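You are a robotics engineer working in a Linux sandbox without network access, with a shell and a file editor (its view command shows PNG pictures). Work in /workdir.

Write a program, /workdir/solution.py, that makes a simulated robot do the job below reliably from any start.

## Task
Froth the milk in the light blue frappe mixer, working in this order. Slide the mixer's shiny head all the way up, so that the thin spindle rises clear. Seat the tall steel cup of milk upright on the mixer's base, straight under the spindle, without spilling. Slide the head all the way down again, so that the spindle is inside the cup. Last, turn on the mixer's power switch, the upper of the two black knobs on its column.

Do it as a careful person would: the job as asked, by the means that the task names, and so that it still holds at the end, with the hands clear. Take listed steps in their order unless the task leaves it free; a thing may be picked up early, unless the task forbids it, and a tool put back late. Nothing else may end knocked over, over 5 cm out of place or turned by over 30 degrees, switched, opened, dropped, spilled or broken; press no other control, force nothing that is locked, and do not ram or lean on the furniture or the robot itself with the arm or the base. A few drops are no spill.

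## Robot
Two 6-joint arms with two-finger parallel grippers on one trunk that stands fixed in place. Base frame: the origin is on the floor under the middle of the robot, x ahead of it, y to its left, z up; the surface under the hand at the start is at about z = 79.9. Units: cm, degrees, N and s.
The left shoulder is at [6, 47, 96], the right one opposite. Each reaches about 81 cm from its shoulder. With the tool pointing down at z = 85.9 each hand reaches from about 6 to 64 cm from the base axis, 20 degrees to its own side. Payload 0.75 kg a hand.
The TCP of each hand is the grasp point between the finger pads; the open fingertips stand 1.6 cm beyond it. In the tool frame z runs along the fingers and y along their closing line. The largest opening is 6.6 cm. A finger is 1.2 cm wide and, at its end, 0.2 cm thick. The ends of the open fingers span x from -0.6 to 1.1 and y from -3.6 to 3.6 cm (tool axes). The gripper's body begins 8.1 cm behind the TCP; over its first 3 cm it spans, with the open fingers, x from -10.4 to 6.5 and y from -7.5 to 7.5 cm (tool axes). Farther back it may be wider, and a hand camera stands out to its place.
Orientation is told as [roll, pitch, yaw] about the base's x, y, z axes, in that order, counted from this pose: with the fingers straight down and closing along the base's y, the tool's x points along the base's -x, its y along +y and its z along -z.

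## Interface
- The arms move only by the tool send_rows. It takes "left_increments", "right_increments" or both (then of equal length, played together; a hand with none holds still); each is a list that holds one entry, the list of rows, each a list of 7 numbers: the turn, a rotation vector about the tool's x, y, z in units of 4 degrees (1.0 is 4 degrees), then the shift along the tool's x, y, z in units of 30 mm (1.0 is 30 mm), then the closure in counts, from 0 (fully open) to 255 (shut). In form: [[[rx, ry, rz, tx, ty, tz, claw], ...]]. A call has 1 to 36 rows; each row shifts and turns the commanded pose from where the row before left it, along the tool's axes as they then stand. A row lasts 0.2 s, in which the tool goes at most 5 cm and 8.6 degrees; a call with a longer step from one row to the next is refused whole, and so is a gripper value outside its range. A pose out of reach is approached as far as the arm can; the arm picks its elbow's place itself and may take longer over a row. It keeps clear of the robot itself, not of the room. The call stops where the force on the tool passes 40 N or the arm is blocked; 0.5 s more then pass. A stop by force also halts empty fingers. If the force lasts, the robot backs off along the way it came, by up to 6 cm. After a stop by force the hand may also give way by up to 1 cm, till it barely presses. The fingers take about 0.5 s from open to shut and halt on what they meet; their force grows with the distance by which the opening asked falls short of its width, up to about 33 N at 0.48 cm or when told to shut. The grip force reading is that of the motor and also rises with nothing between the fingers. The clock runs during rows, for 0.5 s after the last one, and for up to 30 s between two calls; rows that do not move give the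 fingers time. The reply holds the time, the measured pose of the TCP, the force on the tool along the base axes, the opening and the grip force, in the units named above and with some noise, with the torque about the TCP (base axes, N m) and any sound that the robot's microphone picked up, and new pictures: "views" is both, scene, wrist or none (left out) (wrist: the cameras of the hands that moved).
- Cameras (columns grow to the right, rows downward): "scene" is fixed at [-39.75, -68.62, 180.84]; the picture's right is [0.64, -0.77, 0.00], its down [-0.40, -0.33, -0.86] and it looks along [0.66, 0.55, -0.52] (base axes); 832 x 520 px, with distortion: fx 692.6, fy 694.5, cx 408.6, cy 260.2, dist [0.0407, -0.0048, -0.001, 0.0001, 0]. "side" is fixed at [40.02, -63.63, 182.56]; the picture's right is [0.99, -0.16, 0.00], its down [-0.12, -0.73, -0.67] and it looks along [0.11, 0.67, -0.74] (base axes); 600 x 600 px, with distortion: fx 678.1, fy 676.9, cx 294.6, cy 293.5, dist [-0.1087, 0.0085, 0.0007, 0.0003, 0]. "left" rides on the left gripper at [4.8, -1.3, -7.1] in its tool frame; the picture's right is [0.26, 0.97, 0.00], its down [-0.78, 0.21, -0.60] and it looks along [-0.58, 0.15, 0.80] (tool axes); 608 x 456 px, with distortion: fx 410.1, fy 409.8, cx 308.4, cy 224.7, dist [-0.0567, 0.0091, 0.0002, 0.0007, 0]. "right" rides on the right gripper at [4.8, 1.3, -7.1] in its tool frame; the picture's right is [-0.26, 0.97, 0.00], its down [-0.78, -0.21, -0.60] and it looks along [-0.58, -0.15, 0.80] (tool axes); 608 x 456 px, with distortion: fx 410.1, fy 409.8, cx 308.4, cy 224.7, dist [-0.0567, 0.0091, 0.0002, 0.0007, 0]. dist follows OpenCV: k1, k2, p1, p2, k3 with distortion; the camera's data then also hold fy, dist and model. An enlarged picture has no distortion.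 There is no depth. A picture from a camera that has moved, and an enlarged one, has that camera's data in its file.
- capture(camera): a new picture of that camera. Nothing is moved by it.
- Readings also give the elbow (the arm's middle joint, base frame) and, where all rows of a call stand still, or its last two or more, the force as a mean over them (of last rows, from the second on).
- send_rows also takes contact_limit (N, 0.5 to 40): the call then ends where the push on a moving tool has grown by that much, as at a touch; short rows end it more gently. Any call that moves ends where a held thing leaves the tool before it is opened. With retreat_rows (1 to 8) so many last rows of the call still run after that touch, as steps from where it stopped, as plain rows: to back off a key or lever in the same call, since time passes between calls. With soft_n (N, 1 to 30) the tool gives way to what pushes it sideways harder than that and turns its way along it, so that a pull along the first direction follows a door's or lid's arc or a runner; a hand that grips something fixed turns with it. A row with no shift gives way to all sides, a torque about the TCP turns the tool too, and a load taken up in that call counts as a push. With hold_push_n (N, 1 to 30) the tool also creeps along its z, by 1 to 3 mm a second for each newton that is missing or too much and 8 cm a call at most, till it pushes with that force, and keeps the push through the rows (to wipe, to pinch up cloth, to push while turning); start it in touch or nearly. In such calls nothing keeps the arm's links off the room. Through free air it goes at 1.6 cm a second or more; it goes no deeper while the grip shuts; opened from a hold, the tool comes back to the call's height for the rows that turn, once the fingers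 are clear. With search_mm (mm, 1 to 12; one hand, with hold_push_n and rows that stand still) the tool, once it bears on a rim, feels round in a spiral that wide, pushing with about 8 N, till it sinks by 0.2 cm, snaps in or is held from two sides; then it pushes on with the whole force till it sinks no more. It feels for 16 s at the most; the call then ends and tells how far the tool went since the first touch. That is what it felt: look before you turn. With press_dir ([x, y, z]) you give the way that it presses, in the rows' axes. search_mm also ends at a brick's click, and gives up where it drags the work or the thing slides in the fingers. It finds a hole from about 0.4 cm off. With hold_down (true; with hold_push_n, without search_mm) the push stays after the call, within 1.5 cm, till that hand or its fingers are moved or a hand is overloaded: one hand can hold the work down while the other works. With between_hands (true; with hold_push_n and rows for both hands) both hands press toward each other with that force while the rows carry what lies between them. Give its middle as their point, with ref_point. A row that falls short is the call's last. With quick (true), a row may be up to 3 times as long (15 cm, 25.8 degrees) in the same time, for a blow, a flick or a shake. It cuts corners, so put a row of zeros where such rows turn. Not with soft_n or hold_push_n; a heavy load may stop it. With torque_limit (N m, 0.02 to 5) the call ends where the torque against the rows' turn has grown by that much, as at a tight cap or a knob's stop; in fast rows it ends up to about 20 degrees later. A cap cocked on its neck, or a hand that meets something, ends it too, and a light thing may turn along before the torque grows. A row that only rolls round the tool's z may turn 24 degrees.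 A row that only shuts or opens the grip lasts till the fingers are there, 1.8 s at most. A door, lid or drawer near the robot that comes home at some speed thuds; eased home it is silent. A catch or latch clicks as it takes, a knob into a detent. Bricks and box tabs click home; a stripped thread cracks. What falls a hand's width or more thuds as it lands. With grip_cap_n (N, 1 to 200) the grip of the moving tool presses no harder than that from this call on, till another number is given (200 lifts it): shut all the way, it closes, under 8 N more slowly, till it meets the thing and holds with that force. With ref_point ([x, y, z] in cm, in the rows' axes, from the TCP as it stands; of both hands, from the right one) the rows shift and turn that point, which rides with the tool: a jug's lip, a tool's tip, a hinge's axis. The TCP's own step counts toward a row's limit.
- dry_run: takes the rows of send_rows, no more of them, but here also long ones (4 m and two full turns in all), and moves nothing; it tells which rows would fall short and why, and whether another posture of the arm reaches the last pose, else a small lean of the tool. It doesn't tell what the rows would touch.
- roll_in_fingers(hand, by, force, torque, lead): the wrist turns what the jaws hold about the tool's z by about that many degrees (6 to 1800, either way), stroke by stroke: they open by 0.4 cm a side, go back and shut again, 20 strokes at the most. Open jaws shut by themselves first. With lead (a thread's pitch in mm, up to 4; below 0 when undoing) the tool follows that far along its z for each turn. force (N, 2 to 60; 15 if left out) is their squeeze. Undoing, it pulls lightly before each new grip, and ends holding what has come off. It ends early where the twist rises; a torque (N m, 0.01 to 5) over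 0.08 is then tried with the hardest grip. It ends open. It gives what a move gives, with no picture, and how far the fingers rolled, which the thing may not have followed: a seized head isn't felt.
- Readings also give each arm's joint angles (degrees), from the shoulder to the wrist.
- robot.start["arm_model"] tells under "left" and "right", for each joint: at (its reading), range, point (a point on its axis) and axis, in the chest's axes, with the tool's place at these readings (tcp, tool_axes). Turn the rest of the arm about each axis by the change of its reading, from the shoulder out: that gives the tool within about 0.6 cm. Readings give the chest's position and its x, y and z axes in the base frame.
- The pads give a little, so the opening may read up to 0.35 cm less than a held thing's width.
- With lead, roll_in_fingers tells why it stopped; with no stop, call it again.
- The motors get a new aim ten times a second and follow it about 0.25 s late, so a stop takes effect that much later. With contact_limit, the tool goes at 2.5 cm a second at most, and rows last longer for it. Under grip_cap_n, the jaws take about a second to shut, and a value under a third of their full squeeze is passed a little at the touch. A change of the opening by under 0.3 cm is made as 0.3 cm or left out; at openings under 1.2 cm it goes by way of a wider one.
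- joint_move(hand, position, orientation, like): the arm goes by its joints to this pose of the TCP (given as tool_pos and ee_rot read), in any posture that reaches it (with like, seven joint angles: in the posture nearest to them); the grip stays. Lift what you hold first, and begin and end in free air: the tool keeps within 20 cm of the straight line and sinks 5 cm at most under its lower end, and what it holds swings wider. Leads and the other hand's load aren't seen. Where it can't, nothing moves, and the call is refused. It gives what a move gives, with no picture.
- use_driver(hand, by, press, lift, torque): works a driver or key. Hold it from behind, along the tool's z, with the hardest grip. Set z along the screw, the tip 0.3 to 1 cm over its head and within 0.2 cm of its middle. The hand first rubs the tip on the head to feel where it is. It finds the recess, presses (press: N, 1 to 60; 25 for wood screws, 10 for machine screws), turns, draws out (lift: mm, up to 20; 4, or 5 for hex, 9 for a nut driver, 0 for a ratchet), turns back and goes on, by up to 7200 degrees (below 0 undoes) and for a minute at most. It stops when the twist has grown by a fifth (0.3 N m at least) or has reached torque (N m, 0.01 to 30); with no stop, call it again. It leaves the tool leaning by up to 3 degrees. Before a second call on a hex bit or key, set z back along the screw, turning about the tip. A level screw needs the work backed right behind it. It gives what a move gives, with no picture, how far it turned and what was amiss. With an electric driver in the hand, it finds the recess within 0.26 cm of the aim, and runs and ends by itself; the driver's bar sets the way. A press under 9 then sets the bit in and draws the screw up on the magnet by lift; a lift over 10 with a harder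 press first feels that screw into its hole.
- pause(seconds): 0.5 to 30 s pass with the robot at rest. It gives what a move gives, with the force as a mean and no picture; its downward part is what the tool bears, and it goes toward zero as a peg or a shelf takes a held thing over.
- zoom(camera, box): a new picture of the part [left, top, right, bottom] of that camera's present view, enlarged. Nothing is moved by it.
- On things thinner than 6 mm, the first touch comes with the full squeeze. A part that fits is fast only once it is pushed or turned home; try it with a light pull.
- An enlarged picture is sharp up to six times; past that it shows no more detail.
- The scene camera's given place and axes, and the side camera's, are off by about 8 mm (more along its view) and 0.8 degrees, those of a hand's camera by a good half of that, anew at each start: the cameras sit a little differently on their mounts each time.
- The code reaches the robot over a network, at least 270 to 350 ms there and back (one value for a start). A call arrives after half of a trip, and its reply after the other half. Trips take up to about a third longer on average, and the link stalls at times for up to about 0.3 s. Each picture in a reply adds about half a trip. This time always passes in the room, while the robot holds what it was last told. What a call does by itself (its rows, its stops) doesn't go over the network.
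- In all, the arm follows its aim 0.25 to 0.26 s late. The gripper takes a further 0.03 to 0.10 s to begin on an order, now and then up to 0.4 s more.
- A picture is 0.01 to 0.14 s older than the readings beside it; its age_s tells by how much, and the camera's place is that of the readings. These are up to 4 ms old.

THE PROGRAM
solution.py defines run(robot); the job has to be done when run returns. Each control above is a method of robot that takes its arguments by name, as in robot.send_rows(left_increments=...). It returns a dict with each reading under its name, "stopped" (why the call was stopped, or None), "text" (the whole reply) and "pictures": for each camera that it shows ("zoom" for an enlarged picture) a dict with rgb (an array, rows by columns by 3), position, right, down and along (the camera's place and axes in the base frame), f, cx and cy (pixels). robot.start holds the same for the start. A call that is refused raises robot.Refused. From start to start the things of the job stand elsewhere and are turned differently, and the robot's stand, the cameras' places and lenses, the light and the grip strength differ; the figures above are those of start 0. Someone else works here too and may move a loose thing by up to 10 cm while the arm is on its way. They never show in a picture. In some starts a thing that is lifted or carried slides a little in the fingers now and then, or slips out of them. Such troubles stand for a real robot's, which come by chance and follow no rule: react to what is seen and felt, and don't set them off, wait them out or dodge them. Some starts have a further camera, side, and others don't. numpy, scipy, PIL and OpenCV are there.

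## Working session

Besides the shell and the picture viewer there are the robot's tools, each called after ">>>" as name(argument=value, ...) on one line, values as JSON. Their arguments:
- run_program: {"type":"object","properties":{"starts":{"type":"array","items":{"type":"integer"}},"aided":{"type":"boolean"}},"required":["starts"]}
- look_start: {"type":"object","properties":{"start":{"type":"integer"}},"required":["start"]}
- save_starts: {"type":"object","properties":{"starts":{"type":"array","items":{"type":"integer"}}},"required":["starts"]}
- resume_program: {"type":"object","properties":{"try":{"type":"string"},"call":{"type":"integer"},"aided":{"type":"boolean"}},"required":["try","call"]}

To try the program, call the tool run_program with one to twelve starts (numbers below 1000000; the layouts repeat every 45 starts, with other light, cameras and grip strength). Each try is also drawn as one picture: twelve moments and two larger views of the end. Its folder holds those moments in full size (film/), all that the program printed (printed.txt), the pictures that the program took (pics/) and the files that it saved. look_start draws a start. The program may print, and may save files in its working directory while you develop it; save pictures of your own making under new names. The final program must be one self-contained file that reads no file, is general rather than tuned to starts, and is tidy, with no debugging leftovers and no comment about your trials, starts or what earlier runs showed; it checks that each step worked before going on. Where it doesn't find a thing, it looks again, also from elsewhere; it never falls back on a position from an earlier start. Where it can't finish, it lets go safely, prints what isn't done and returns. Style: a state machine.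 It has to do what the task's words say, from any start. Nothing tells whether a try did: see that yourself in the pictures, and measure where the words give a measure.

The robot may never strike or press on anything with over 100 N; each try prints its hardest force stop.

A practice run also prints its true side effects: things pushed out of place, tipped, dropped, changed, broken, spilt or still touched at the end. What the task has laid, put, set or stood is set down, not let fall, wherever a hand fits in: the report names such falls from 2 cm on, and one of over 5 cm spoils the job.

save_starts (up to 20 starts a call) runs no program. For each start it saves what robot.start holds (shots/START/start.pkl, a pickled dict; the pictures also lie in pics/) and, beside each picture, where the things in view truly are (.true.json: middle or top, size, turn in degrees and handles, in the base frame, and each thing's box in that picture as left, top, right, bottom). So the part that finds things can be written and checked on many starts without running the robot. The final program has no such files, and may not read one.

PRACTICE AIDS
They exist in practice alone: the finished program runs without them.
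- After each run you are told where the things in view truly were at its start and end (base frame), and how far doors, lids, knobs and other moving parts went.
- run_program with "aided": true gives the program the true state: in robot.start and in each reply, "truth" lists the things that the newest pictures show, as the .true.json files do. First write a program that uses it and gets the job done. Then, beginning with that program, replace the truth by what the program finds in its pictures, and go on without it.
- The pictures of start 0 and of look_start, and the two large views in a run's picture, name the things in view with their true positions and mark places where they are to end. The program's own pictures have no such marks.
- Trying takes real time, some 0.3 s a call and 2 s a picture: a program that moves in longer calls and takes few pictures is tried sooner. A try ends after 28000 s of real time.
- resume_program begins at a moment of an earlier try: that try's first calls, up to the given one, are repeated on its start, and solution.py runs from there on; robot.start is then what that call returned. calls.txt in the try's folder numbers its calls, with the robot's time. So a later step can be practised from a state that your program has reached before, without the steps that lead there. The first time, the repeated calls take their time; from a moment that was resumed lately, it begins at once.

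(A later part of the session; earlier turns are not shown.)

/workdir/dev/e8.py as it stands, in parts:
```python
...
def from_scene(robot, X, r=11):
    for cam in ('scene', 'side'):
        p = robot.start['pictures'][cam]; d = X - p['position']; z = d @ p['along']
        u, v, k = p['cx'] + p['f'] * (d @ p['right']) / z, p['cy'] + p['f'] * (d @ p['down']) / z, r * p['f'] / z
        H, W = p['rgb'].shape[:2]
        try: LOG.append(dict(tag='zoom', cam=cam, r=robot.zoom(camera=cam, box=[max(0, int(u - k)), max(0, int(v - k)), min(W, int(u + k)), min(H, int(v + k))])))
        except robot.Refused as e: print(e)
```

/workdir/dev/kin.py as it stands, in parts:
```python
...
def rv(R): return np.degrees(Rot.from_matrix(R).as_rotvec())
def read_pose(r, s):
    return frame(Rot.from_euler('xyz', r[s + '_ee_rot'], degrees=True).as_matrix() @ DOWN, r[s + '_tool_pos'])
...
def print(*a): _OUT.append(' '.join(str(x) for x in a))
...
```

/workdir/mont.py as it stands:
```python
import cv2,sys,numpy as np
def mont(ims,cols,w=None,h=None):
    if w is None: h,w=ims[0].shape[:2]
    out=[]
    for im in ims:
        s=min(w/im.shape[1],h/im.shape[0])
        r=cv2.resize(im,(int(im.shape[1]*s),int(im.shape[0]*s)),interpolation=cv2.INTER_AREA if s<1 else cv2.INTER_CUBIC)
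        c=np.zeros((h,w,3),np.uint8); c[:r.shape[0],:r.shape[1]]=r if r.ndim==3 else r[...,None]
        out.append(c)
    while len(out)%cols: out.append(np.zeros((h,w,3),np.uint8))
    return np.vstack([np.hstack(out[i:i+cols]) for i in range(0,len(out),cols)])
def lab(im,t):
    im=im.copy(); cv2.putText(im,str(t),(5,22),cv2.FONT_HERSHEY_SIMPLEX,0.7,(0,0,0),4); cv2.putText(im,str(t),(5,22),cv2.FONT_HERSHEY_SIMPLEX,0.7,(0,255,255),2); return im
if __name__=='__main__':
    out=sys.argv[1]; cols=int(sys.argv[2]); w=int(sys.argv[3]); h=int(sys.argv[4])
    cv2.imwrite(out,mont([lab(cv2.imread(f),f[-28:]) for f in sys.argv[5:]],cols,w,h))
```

View /workdir/v/a.jpg

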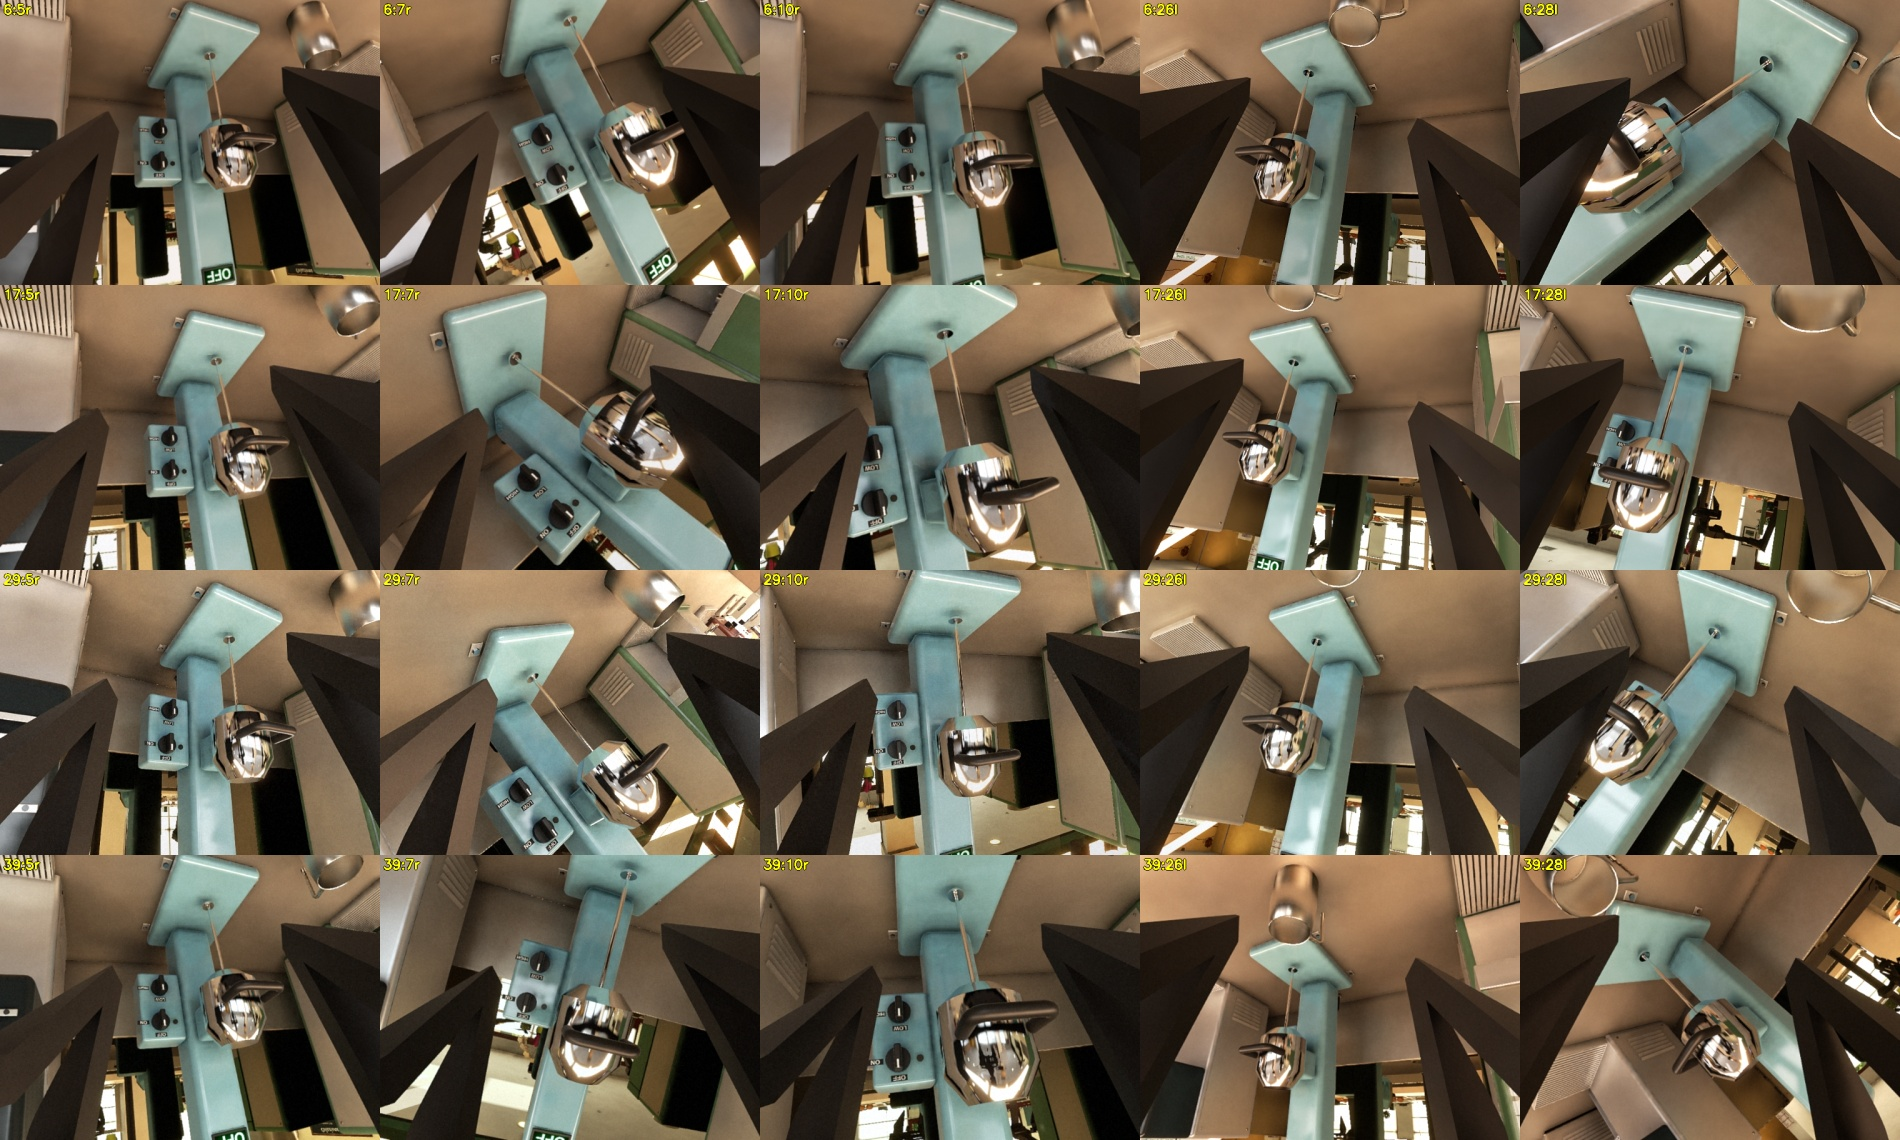

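```bash
cd /workdir; python3 - <<'E'
import pickle,cv2
from mont import *
ims=[]
for s,i in ((17,7),(29,5),(39,10)):
    L=pickle.load(open(f'runs/012_start{s}/log.pkl','rb'))
    e=L[i]; rgb=e['r']['pictures'][e['side']]['rgb'][::-1,::-1]
    f=cv2.GaussianBlur(rgb.astype(np.float32),(0,0),1)
    t=np.log((f[...,2]+f[...,1])/2+20)-np.log(f[...,0]+20)
    ims+= [rgb[...,::-1], cv2.applyColorMap(np.clip(128+t*256,0,255).astype(np.uint8),cv2.COLORMAP_JET)]
cv2.imwrite('v/a.jpg',mont(ims[::2]+ims[1::2],3,660,495))
E
```

```text
(no output)
```

View /workdir/v/a.jpg

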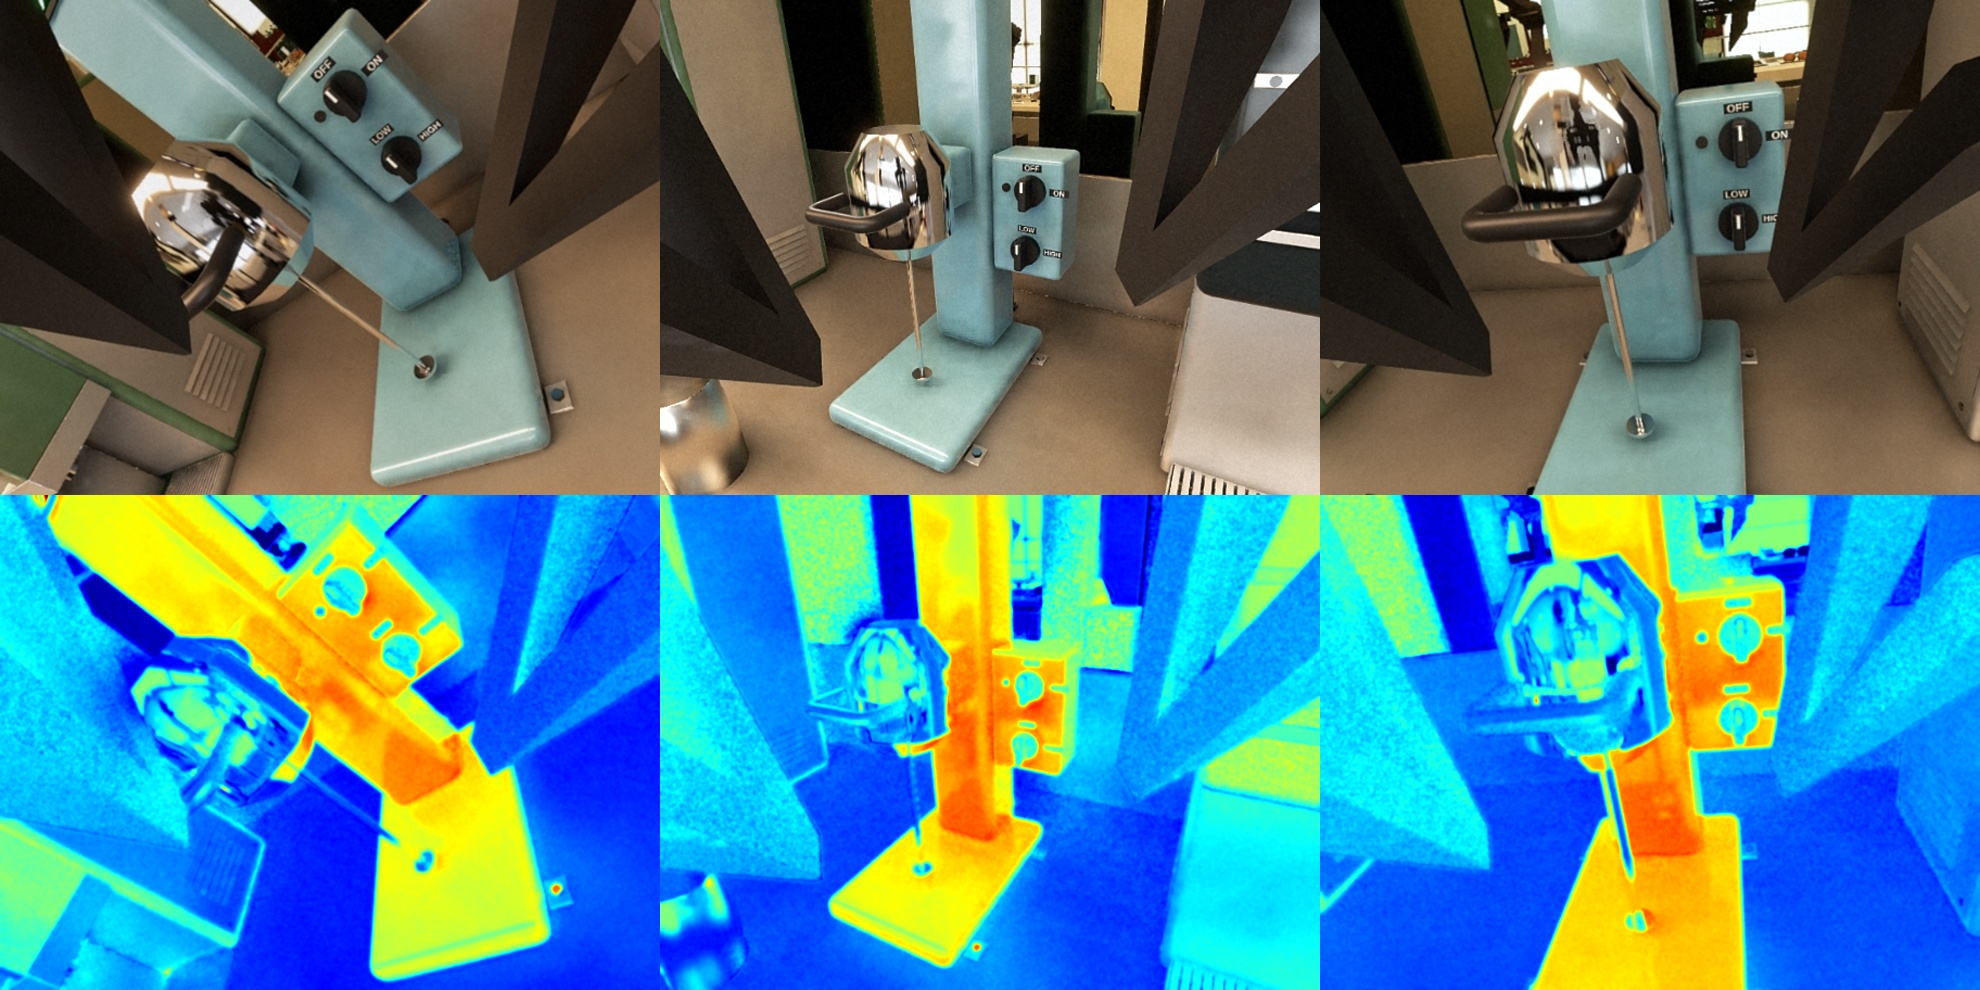

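```bash
cd /workdir; python3 - <<'E'
import pickle
d=pickle.load(open('shots/5/start.pkl','rb'))
print(d.keys()); print(d['text'][:1500])
E
cat > dev/vis0.py <<'E'
import math, itertools
import numpy as np, cv2
from scipy.spatial.transform import Rotation as Rot
from scipy.optimize import least_squares
EX, EY, EZ = np.eye(3)
def unit(v): return v / np.linalg.norm(v, axis=-1, keepdims=True)
def frame(R=np.eye(3), p=(0, 0, 0)):
    T = np.eye(4); T[:3, :3] = R; T[:3, 3] = p
    return T
def at(M, p): return np.asarray(p, float) @ M[:3, :3].T + M[:3, 3]
def twist(x): return frame(Rot.from_rotvec(np.radians(x[3:6])).as_matrix(), x[:3])
inv = np.linalg.inv
class View:
    def __init__(self, pic):
        self.f = np.array([pic['f'], pic.get('fy', pic['f'])]); self.c = np.array([pic['cx'], pic['cy']])
        K = np.array([[self.f[0], 0, self.c[0]], [0, self.f[1], self.c[1]], [0, 0, 1]])
        rgb = np.ascontiguousarray(pic['rgb'])
        self.size = np.array(rgb.shape[1::-1])
        if pic.get('dist') is not None:
            maps = cv2.initUndistortRectifyMap(K, np.array(pic['dist'], float), None, K, tuple(self.size), cv2.CV_32FC1)
            rgb = cv2.remap(rgb, *maps, cv2.INTER_CUBIC, borderMode=cv2.BORDER_REPLICATE)
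        self.raw = rgb
        self.rgb = cv2.GaussianBlur(rgb.astype(np.float32), (0, 0), 0.8)
        self.pose = frame(Rot.from_matrix(np.c_[pic['right'], pic['down'], pic['along']]).as_matrix(), pic['position'])
        r, g, b = cv2.split(self.rgb)
        t = np.log((g + b) / 2 + 20) - np.log(r + 20)
        self.t = t
        self.teal = np.clip((t + 0.12) / 0.24, 0, 1) * np.clip((g - 25) / 40, 0, 1)
        self.free = np.ones(rgb.shape[:2], np.float32)
    def project(self, p): return p[..., :2] / np.maximum(p[..., 2:], 0.5) * self.f + self.c
    def sample(self, img, uv):
        m = uv.reshape(-1, uv.shape[-2], 2).astype(np.float32)
        return cv2.remap(img, m, None, cv2.INTER_LINEAR).reshape(uv.shape[:-1] + img.shape[2:])

D = dict(base=[-8, -8.5, -3, 17.5, 8.5, 0, 1.2], col=[8.7, -4, -1, 17, 4, 47.3, 1.5], box=[10.5, -13, 12, 16.3, -4, 25.7, 0.8],
         k1=[10.2, -9.5, 22.5, 1.8], k2=[10.2, -9.0, 15.4, 1.7], lamp=[10.3, -6.3, 22.1, 0.5], disp=[8.6, -3.3, 41.55, 3.3, 44.85])
def hits_box(eye, pts, lo, hi):
    d = pts - eye
    with np.errstate(divide='ignore', invalid='ignore'):
        a, b = (lo - eye) / d, (hi - eye) / d
    near, far = np.minimum(a, b).max(-1), np.maximum(a, b).min(-1)
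    return np.where(near < far, near, np.inf)
def box_outline(eye, b, counts=None):
    r = b[6]; lo, hi = np.array(b[:3]) + r, np.array(b[3:6]) - r
    P, N, OK = [], [], []
    for k in range(3):
        i, j = (k + 1) % 3, (k + 2) % 3
        n = counts[k]
        for si, sj in itertools.product((-1, 1), repeat=2):
            p = np.zeros((n, 3)); p[:, k] = np.linspace(lo[k], hi[k], n)
            p[:, i] = hi[i] if si > 0 else lo[i]; p[:, j] = hi[j] if sj > 0 else lo[j]
            m = unit(np.cross(np.eye(3)[k], p[0] - eye)); m *= np.sign(m[i] * si + m[j] * sj)
            P.append(p + r * m); N.append(np.tile(m, (n, 1))); OK.append(np.full(n, m[i] * si >= 0 and m[j] * sj >= 0))
    return np.vstack(P), np.vstack(N), np.concatenate(OK)
def flat_outline(eye, p, out):
    n = unit(np.cross(np.cross(EX, out), p - eye))
    return p, n * np.sign((n * out).sum(-1))[:, None], np.ones(len(p), bool)
def outline(eye, D, lift=0, full=False):
    parts = [box_outline(eye, D['base'], (20, 14, 2)), box_outline(eye, D['col'], (5, 5, 36)), box_outline(eye, D['box'], (5, 8, 12))]
    for k, n in (('k1', 16), ('k2', 16), ('lamp', 6)):
        a = np.linspace(0, 2 * np.pi, n, endpoint=False); o = np.c_[0 * a, np.cos(a), np.sin(a)]
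        p, nn, ok = flat_outline(eye, D[k][:3] + D[k][3] * o, -o)
        parts.append((p, nn, ok))
    x, y0, z0, y1, z1 = D['disp']; s = np.linspace(.15, .85, 4)
    p = np.array([[x, y, z0 + t * (z1 - z0)] for y in (y0, y1) for t in s] + [[x, y0 + t * (y1 - y0), z] for z in (z0, z1) for t in s])
    parts.append(flat_outline(eye, p, np.repeat([EY, -EY, EZ, -EZ], 4, 0)))
    P, N, OK = (np.concatenate(x) for x in zip(*parts)); who = np.concatenate([np.full(len(p[0]), i) for i, p in enumerate(parts)])
    for i, k in enumerate(('base', 'col', 'box')):
        h = hits_box(eye, P + 0.3 * N, np.array(D[k][:3]) + .15, np.array(D[k][3:6]) - .15)
        OK &= (who == i) | np.where(who < 3, np.isinf(h), h > 0.98)
    blocks = [([-5, -5, 18.5 + lift], [8.7, 5, 30 + lift]), ([-9.6, -4.3, 23 + lift], [-4, 4.3, 25 + lift]), ([-.6, -.6, lift], [.6, .6, 20 + lift])]
    blocks += [(np.array(D[k][:3]) + [-2.8, -.6, -1.8], np.array(D[k][:3]) + [-.3, .6, 1.8]) for k in ('k1', 'k2')]
    for lo, hi in blocks: OK &= hits_box(eye, P, np.array(lo), np.array(hi)) > 1
    return (P, N, OK, who) if full else (P[OK], N[OK])
def coarse(v, C, P, N, reach=72, rolls=(-6, -3, 0, 3, 6), scales=(.94, 1, 1.06), step=4):
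    pc = at(C, P); uv = v.project(pc); n = unit((N @ C[:3, :3].T)[:, :2])
    m = cv2.GaussianBlur(v.teal, (0, 0), step)
    g = np.dstack(np.gradient(m)[::-1]) * v.free[..., None] * step * 2.5
    s = np.arange(-reach, reach + 1, step); shifts = np.stack(np.meshgrid(s, s), -1).reshape(-1, 1, 2)
    mid = np.clip(uv, 0, v.size).mean(0); best = (-9,)
    for roll, k in itertools.product(rolls, scales):
        A = k * Rot.from_euler('z', roll, degrees=True).as_matrix()[:2, :2]
        w = (uv - mid) @ A.T + mid + shifts
        sc = -(v.sample(g, w) * n).sum((1, 2)); i = sc.argmax()
        if sc[i] > best[0]: best = sc[i], w[i]
    return best
def find_edges(v, uv, n, reach):
    s = np.arange(-reach - 2, reach + 2.1, 0.5); line = uv[:, None] + s[:, None] * n[:, None]
    m, c = v.sample(v.teal, line), v.sample(v.rgb, line)
    step = m[:, :-8] - m[:, 8:]
    g = np.linalg.norm(c[:, 3:-5] - c[:, 5:-3], axis=-1)
    c2 = (c[..., 1] + c[..., 2]) / 2 - c[..., 0]
    g = np.clip(c2[:, 3:-5] - c2[:, 5:-3], 0, None) + 0.1 * g
    sc = g * np.clip(step, 0, .6); i = np.clip(sc.argmax(1), 1, sc.shape[1] - 2); k = np.arange(len(i))
    a, b, d = sc[k, i - 1], sc[k, i], sc[k, i + 1]
    off = s[4:-4][i] + 0.25 * np.clip((d - a) / (2 * b - a - d + 1e-6), -1, 1)
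    seen = v.sample(v.free, line).min(1) > .99
    return uv + off[:, None] * n, (step[k, i] > .3) & seen, seen
def refine(v, C, D, lift=0, reaches=(10, 5, 3), pivot=(5, 0, 15), prior=(5, 5, 5, 5, 5, 5)):
    C0 = C; x = np.zeros(6); S = frame(p=pivot); Si = inv(S)
    for reach in reaches:
        P, N, OK, who = outline(inv(C)[:3, 3], D, lift, True)
        n = unit((N @ C[:3, :3].T)[:, :2])
        e, ok, seen = find_edges(v, v.project(at(C, P)), n, reach); ok &= OK; seen &= OK
        def res(x): return np.r_[((v.project(at(C0 @ S @ twist(x) @ Si, P[ok])) - e[ok]) * n[ok]).sum(1), x / prior]
        r = least_squares(res, x, loss='cauchy', f_scale=reach / 5); x = r.x; C = C0 @ S @ twist(x) @ Si
    d = r.fun[:-6]
    return C, dict(ok=ok, e=e, n=n, who=who, res=d, seen=seen.sum(), good=(abs(d) < 1.2).sum(), rms=np.median(abs(d)) if len(d) else 9)
def fit(v, C, D, lift=0, **kw):
    P, N = outline(inv(C)[:3, 3], D, lift)
    sc, w = coarse(v, C, P, N, **kw)
    k = ((w > -40) & (w < v.size + 40)).all(1)
    r = least_squares(lambda x: np.r_[(v.project(at(twist(x) @ C, P[k])) - w[k]).ravel() / 30, x / [1.5, 1.5, 1.5, 4, 4, 4]], np.zeros(6))
    return refine(v, twist(r.x) @ C, D, lift)
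def draw(v, C, D, info=None, lift=0, k=1):
    im = cv2.resize(v.raw[..., ::-1], None, fx=k, fy=k, interpolation=cv2.INTER_CUBIC)
    P, N = outline(inv(C)[:3, 3], D, lift)
    for u in v.project(at(C, P)): cv2.circle(im, tuple(int(x) for x in np.clip((u + .5) * k - .5, -1e4, 1e4) * 16), 24, (0, 0, 255), -1, cv2.LINE_AA, 4)
    return im
E
cat > an5.py <<'E'
import sys,pickle,time; sys.path.insert(0,'dev')
from vis0 import *
from mont import *
np.set_printoptions(suppress=True,linewidth=200,precision=2)
ims=[]
for s in (6,17,29,39):
    L=pickle.load(open(f'runs/012_start{s}/log.pkl','rb'))
    for i,e in enumerate(L):
        if e['tag']=='f': ims.append(lab(np.clip(View(e['r']['pictures'][e['side']]).raw[...,::-1]*1.5,0,255).astype(np.uint8),f"{s} {e['side']} {e['r'][e['side']+'_grip_width']}"))
cv2.imwrite('v/a.jpg',mont(ims[:6]+ims[12:15],3,608,456))
E
python3 an5.py
```

```text
dict_keys(['stopped', 'text', 't', 'left_tool_pos', 'left_ee_rot', 'left_contact_force', 'left_ft_torque', 'left_grip_width', 'left_grip_force', 'left_joint angles', 'left_elbow', 'right_tool_pos', 'right_ee_rot', 'right_contact_force', 'right_ft_torque', 'right_grip_width', 'right_grip_force', 'right_joint angles', 'right_elbow', 'chest position', 'chest axes', 'pictures', 'arm_model'])
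t: 0.0
left_tool_pos: [30.06, 47.02, 115.8]
left_ee_rot: [0.1, 0.4, 0.1]
left_contact_force: [-0.7, 0.2, 0.5]
left_ft_torque: [0.02, 0.06, 0.01]
left_grip_width: 6.6
left_grip_force: 0.1
left_joint angles: [0.0, -19.2, 0.0, 90.8, -0.1, 108.8, 0.1]
left_elbow: [1.7, 47.0, 126.29]
right_tool_pos: [29.98, -46.95, 115.77]
right_ee_rot: [0.1, 0.4, -0.2]
right_contact_force: [-0.1, -1.1, -0.1]
right_ft_torque: [-0.01, -0.08, 0.01]
right_grip_width: 6.6
right_grip_force: 0.0
right_joint angles: [0.0, -19.3, 0.0, 91.0, 0.1, 108.9, 0.1]
right_elbow: [1.71, -46.99, 126.3]
chest position: [-0.02, 0.01, 95.99]
chest axes: [[1.0, 0.0, 0.0], [0.0, 1.0, 0.0], [0.0, 0.0, 1.0]]
```

View /workdir/v/a.jpg

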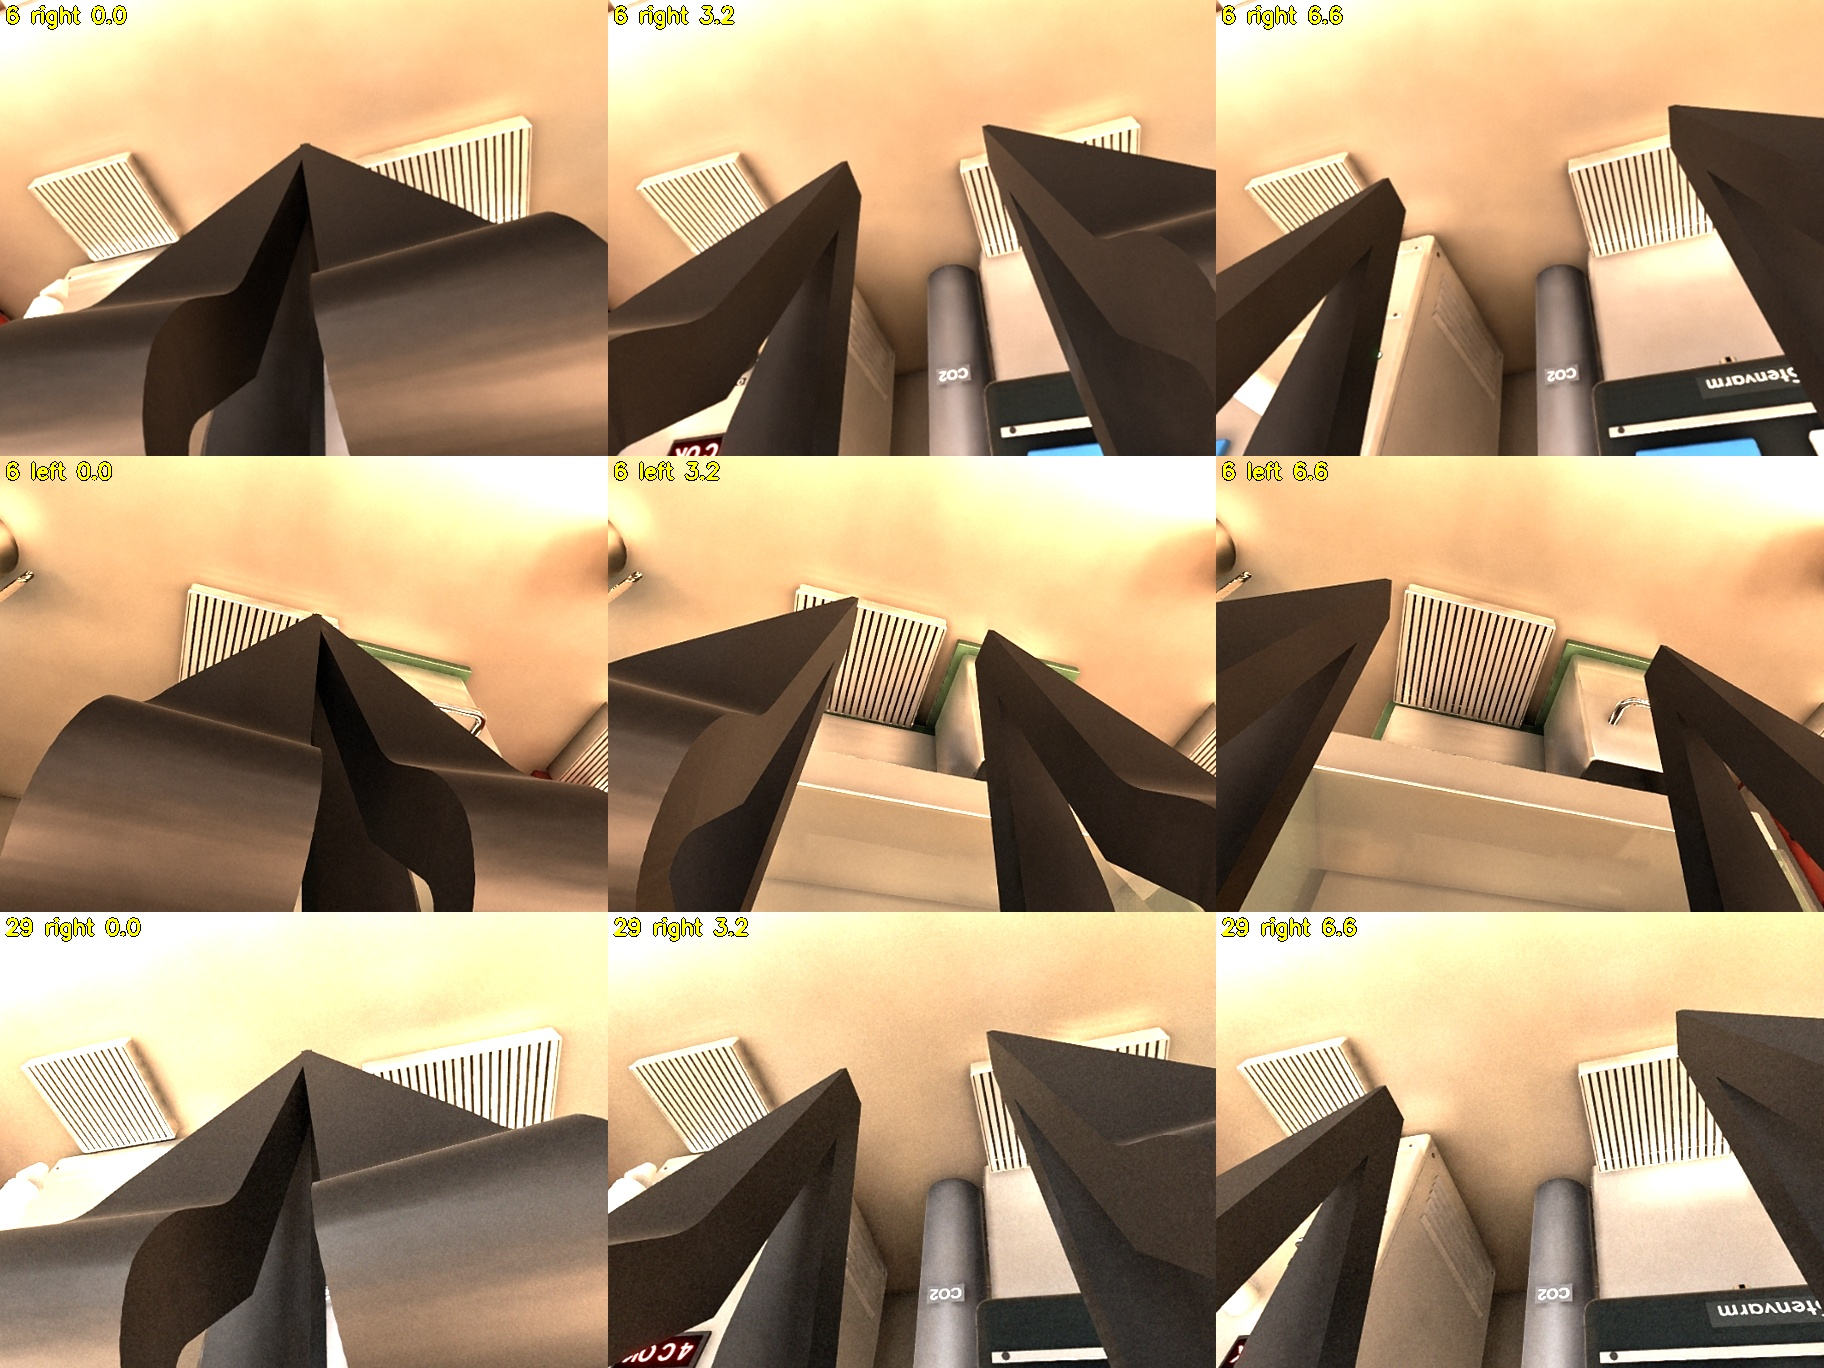

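```bash
cd /workdir; cat > an5.py <<'E'
import sys,pickle,time; sys.path.insert(0,'dev')
from kin import read_pose, rv
from vis0 import *
from mont import *
np.set_printoptions(suppress=True,linewidth=200,precision=2)
ims=[]
for s in range(0,16):
    d=pickle.load(open(f'shots/{s}/start.pkl','rb'))
    for side in ('right',):
        v=View(d['pictures'][side]); X=inv(read_pose(d,side))@v.pose
        print(s,side,X[:3,3],rv(X[:3,:3]),v.f,v.c,v.size)
        tips=np.array([[x,y,1.6] for y in (-3.3,3.3) for x in (-.6,.6)])
        uv=v.project(at(inv(X),tips))
        im=cv2.resize(v.raw[...,::-1],None,fx=3,fy=3,interpolation=cv2.INTER_CUBIC)
        for u in uv: cv2.circle(im,tuple(int(x*3+1) for x in u),3,(0,0,255),-1)
        for u in (uv[:2].mean(0),uv[2:].mean(0)):
            a=(u*3).astype(int); ims.append(lab(im[a[1]-110:a[1]+110,a[0]-110:a[0]+110],s))
cv2.imwrite('v/a.jpg',mont(ims,8))
E
python3 an5.py
```

```text
0 right [ 4.68  1.33 -7.19] [-25.64 -33.32 100.86] [410.1 409.8] [308.4 224.7] [608 456]
1 right [ 4.65  1.34 -7.21] [-25.69 -33.41 100.85] [410.1 409.8] [308.4 224.7] [608 456]
2 right [ 4.67  1.36 -7.21] [-25.59 -33.39 100.86] [410.1 409.8] [308.4 224.7] [608 456]
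3 right [ 4.67  1.35 -7.21] [-25.62 -33.39 100.89] [410.1 409.8] [308.4 224.7] [608 456]
4 right [ 4.65  1.32 -7.21] [-25.66 -33.37 100.75] [410.1 409.8] [308.4 224.7] [608 456]
5 right [ 4.66  1.33 -7.19] [-25.58 -33.28 100.78] [410.1 409.8] [308.4 224.7] [608 456]
6 right [ 4.67  1.35 -7.2 ] [-25.69 -33.46 100.77] [410.1 409.8] [308.4 224.7] [608 456]
7 right [ 4.69  1.32 -7.18] [-25.72 -33.33 100.84] [410.1 409.8] [308.4 224.7] [608 456]
8 right [ 4.69  1.35 -7.19] [-25.79 -33.31 100.87] [410.1 409.8] [308.4 224.7] [608 456]
9 right [ 4.72  1.3  -7.21] [-25.74 -33.29 100.86] [410.1 409.8] [308.4 224.7] [608 456]
10 right [ 4.67  1.32 -7.18] [-25.63 -33.34 100.73] [410.1 409.8] [308.4 224.7] [608 456]
11 right [ 4.7   1.35 -7.21] [-25.59 -33.37 100.83] [410.1 409.8] [308.4 224.7] [608 456]
12 right [ 4.7   1.34 -7.15] [-25.65 -33.38 100.77] [410.1 409.8] [308.4 224.7] [608 456]
13 right [ 4.74  1.34 -7.13] [-25.64 -33.36 100.79] [410.1 409.8] [308.4 224.7] [608 456]
14 right [ 4.66  1.35 -7.18] [-25.63 -33.31 100.78] [410.1 409.8] [308.4 224.7] [608 456]
15 right [ 4.66  1.35 -7.18] [-25.67 -33.35 100.85] [410.1 409.8] [308.4 224.7] [608 456]
```

View /workdir/v/a.jpg

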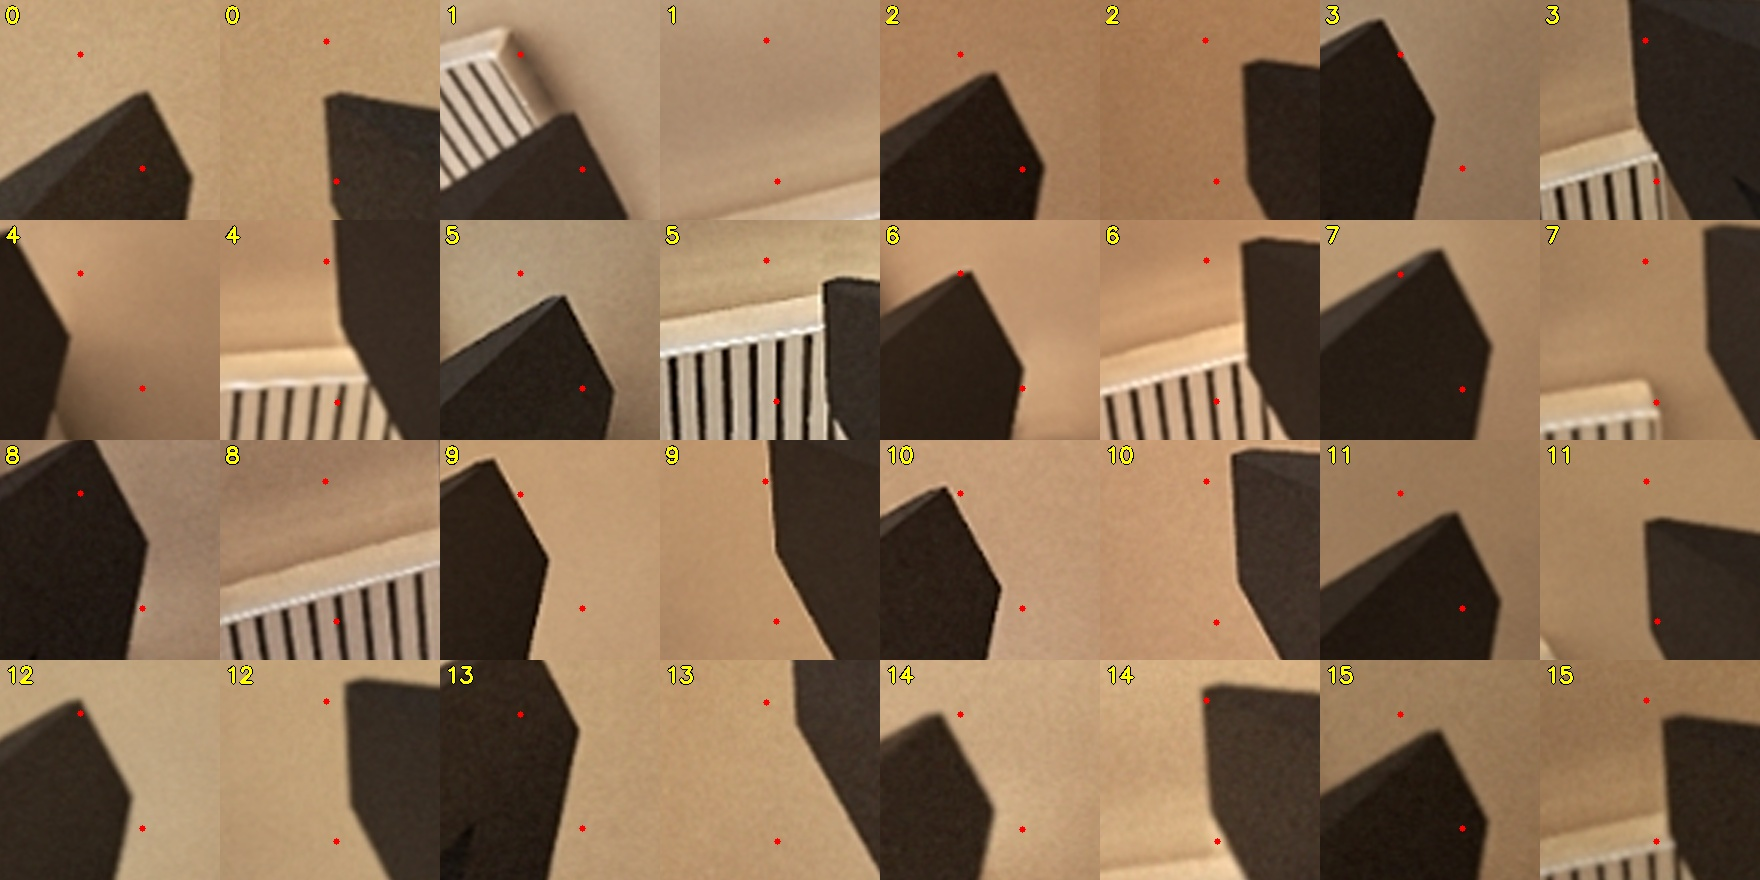

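```bash
cd /workdir; cat > an6.py <<'E'
import sys,pickle,time; sys.path.insert(0,'dev')
from kin import read_pose, rv
from vis0 import *
from mont import *
from scipy.sparse import lil_matrix
np.set_printoptions(suppress=True,linewidth=200,precision=2)
# finger corners: x, y beyond the pad, z
def corners(g): return np.array([[g[0],g[1],-1.0],[g[2],g[3],g[4]],[g[2],g[7],g[4]],[g[5],g[7],g[4]],[g[6],g[7],-1.0]])
g0=np.array([-1.2,1.0,-.5,.15,1.6,.5,1.2,0])
def fout(g,w,eye):
    c=corners(g); P=[];N=[]
    for s in (-1,1):
        k=(c+[0,w/2,0])*[1,s,1]
        for i,n in ((0,12),(2,6),(3,12)):
            t=np.linspace(.12,.88,n)[:,None]; p=k[i]+t*(k[i+1]-k[i]); P.append(p); N.append(s*unit(np.cross(k[i+1]-k[i],p-eye)))
    return np.vstack(P),np.vstack(N)
def edges(v,uv,n,reach):
    s=np.arange(-reach-1,reach+1.1,.5); line=uv[:,None]+s[:,None]*n[:,None]
    m=v.sample(v.dark,line); g=m[:,:-4]-m[:,4:]; L=v.sample(v.rgb,line).mean(-1); sc=np.clip(g,0,1)*(L[:,3:-1]-L[:,1:-3])
    i=np.clip(sc.argmax(1),1,sc.shape[1]-2);k=np.arange(len(i));a,b,d=sc[k,i-1],sc[k,i],sc[k,i+1]
    off=s[2:-2][i]+.25*np.clip((d-a)/(2*b-a-d+1e-6),-1,1)
    return uv+off[:,None]*n,(g[k,i]>.1)&(v.sample(v.free,line).min(1)>.99)
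inst=[]
for s in (6,17,29,39):
    L=pickle.load(open(f'runs/012_start{s}/log.pkl','rb'))
    for side in ('right','left'): inst.append((side,[e['r'] for e in L if e['tag']=='f' and e['side']==side][:0:-1]))
for s in range(45):
    d=pickle.load(open(f'shots/{s}/start.pkl','rb'))
    for side in ('right','left'): inst.append((side,[d]))
NOM={}
for side in ('right','left'):
    Xs=[inv(read_pose(rs[0],side))@View(rs[0]['pictures'][side]).pose for sd,rs in inst if sd==side]
    NOM[side]=frame(Rot.from_matrix([X[:3,:3] for X in Xs]).mean().as_matrix(),np.mean([X[:3,3] for X in Xs],0)); print(side,NOM[side].round(4).tolist())
data=[]
for side,rs in inst:
    vs=[]
    for r in rs:
        v=View(r['pictures'][side]); v.dark=np.clip((130-v.rgb.max(-1))/70,0,1); v.teal=v.dark; vs.append((v,6.6 if r[side+'_grip_width']>6 else 6.6*125/255))
    data.append([side,vs,np.zeros(6)])
pri=np.array([.3,.3,.3,.3,.3,.3])
g=g0.copy()
for it,reach in enumerate((25,15,8,4,3)):
    obs=[]
    for k,(side,vs,x) in enumerate(data):
        X=NOM[side]
        if it==0:
            v,w=vs[0]; P,N=fout(g,w,X[:3,3]); sc,uv=coarse(v,inv(X),P,N,rolls=(0,),scales=(.92,.96,1,1.04,1.08))
            x[:]=least_squares(lambda x:np.r_[(v.project(at(inv(X@twist(x)),P))-uv).ravel()/10,x/pri],x).x
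        for v,w in vs:
            C=inv(X@twist(x)); P,N=fout(g,w,inv(C)[:3,3]); n=unit((N@C[:3,:3].T)[:,:2]); e,ok=edges(v,v.project(at(C,P)),n,reach); obs.append((k,v,w,e,n,ok))
    def res(z):
        out=[]
        for k,v,w,e,n,ok in obs:
            C=inv(NOM[data[k][0]]@twist(z[8+6*k:14+6*k])); P,N=fout(z[:8],w,np.zeros(3)+5)
            out.append(((v.project(at(C,P))-e)*n).sum(1)*ok)
        return np.r_[np.concatenate(out),(z[8:].reshape(-1,6)/pri).ravel()*.5]
    z=np.r_[g,np.concatenate([d[2] for d in data])]; S=lil_matrix((len(res(z)),len(z)))
    for i,o in enumerate(obs): S[60*i:60*i+60,:8]=1; S[60*i:60*i+60,8+6*o[0]:14+6*o[0]]=1
    for j in range(len(z)-8): S[60*len(obs)+j,8+j]=1
    r=least_squares(res,z,jac_sparsity=S,loss='soft_l1',f_scale=reach/4,max_nfev=25,x_scale='jac'); g=r.x[:8]
    for k,d in enumerate(data): d[2][:]=r.x[8+6*k:14+6*k]
    xs=r.x[8:].reshape(-1,6); print(it,g,np.median(abs(r.fun)),np.percentile(abs(r.fun),95),xs.mean(0),xs.std(0),flush=True)
ims=[]
for side,vs,x in data[:2]+data[8:13]:
    for v,w in vs:
        im=v.raw[...,::-1].copy()
        for u in v.project(at(inv(NOM[side]@twist(x)),fout(g,w,np.ones(3))[0])): cv2.circle(im,tuple(int(round(a)) for a in u),2,(0,0,255),-1)
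        ims.append(im)
cv2.imwrite('v/a.jpg',mont(ims,3,500,375))
E
time python3 an6.py
```

```text
right [[-0.2563, -0.7757, -0.5767, 4.6797], [0.9666, -0.2056, -0.153, 1.3378], [0.0001, -0.5967, 0.8025, -7.1915], [0.0, 0.0, 0.0, 1.0]]
left [[0.2556, -0.7757, -0.5769, 4.8554], [0.9668, 0.2052, 0.1525, -1.2015], [0.0001, -0.5968, 0.8024, -7.065], [0.0, 0.0, 0.0, 1.0]]
0 [-1.44  0.71  0.03 -0.34  2.9   0.68  1.91  0.08] 0.44010876996791004 3.367207456969905 [-0.16 -0.58  0.93  0.19  0.17 -0.07] [0.34 0.27 0.55 1.24 1.41 0.9 ]
1 [-0.53 -0.33 -0.11  0.03  2.    0.69  1.76  0.13] 0.4486184118909957 2.7452524266073324 [-0.15 -0.    0.06  0.35  0.11  0.02] [0.31 0.15 0.51 1.16 1.18 1.06]
2 [-0.13 -0.32 -0.29  0.06  1.82  0.75  1.71  0.07] 0.4810043702360263 3.787560302494449 [-0.15  0.03  0.06  0.37  0.12  0.02] [0.34 0.18 0.49 1.01 1.43 0.92]
3 [-0.28 -0.28 -0.31  0.04  1.98  0.71  1.72  0.05] 0.3249702999272833 2.418023359801485 [-0.15 -0.02  0.27  0.46  0.11  0.01] [0.42 0.18 0.49 1.04 2.01 0.95]
4 [-0.36 -0.17 -0.2  -0.    1.75  0.78  1.71  0.03] 0.2703262199105999 1.9981827321712071 [-0.14  0.05  0.09  0.45  0.05  0.01] [0.44 0.18 0.49 1.03 2.05 0.97]
real	0m46.400s
user	0m45.695s
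sys	0m1.247s
```

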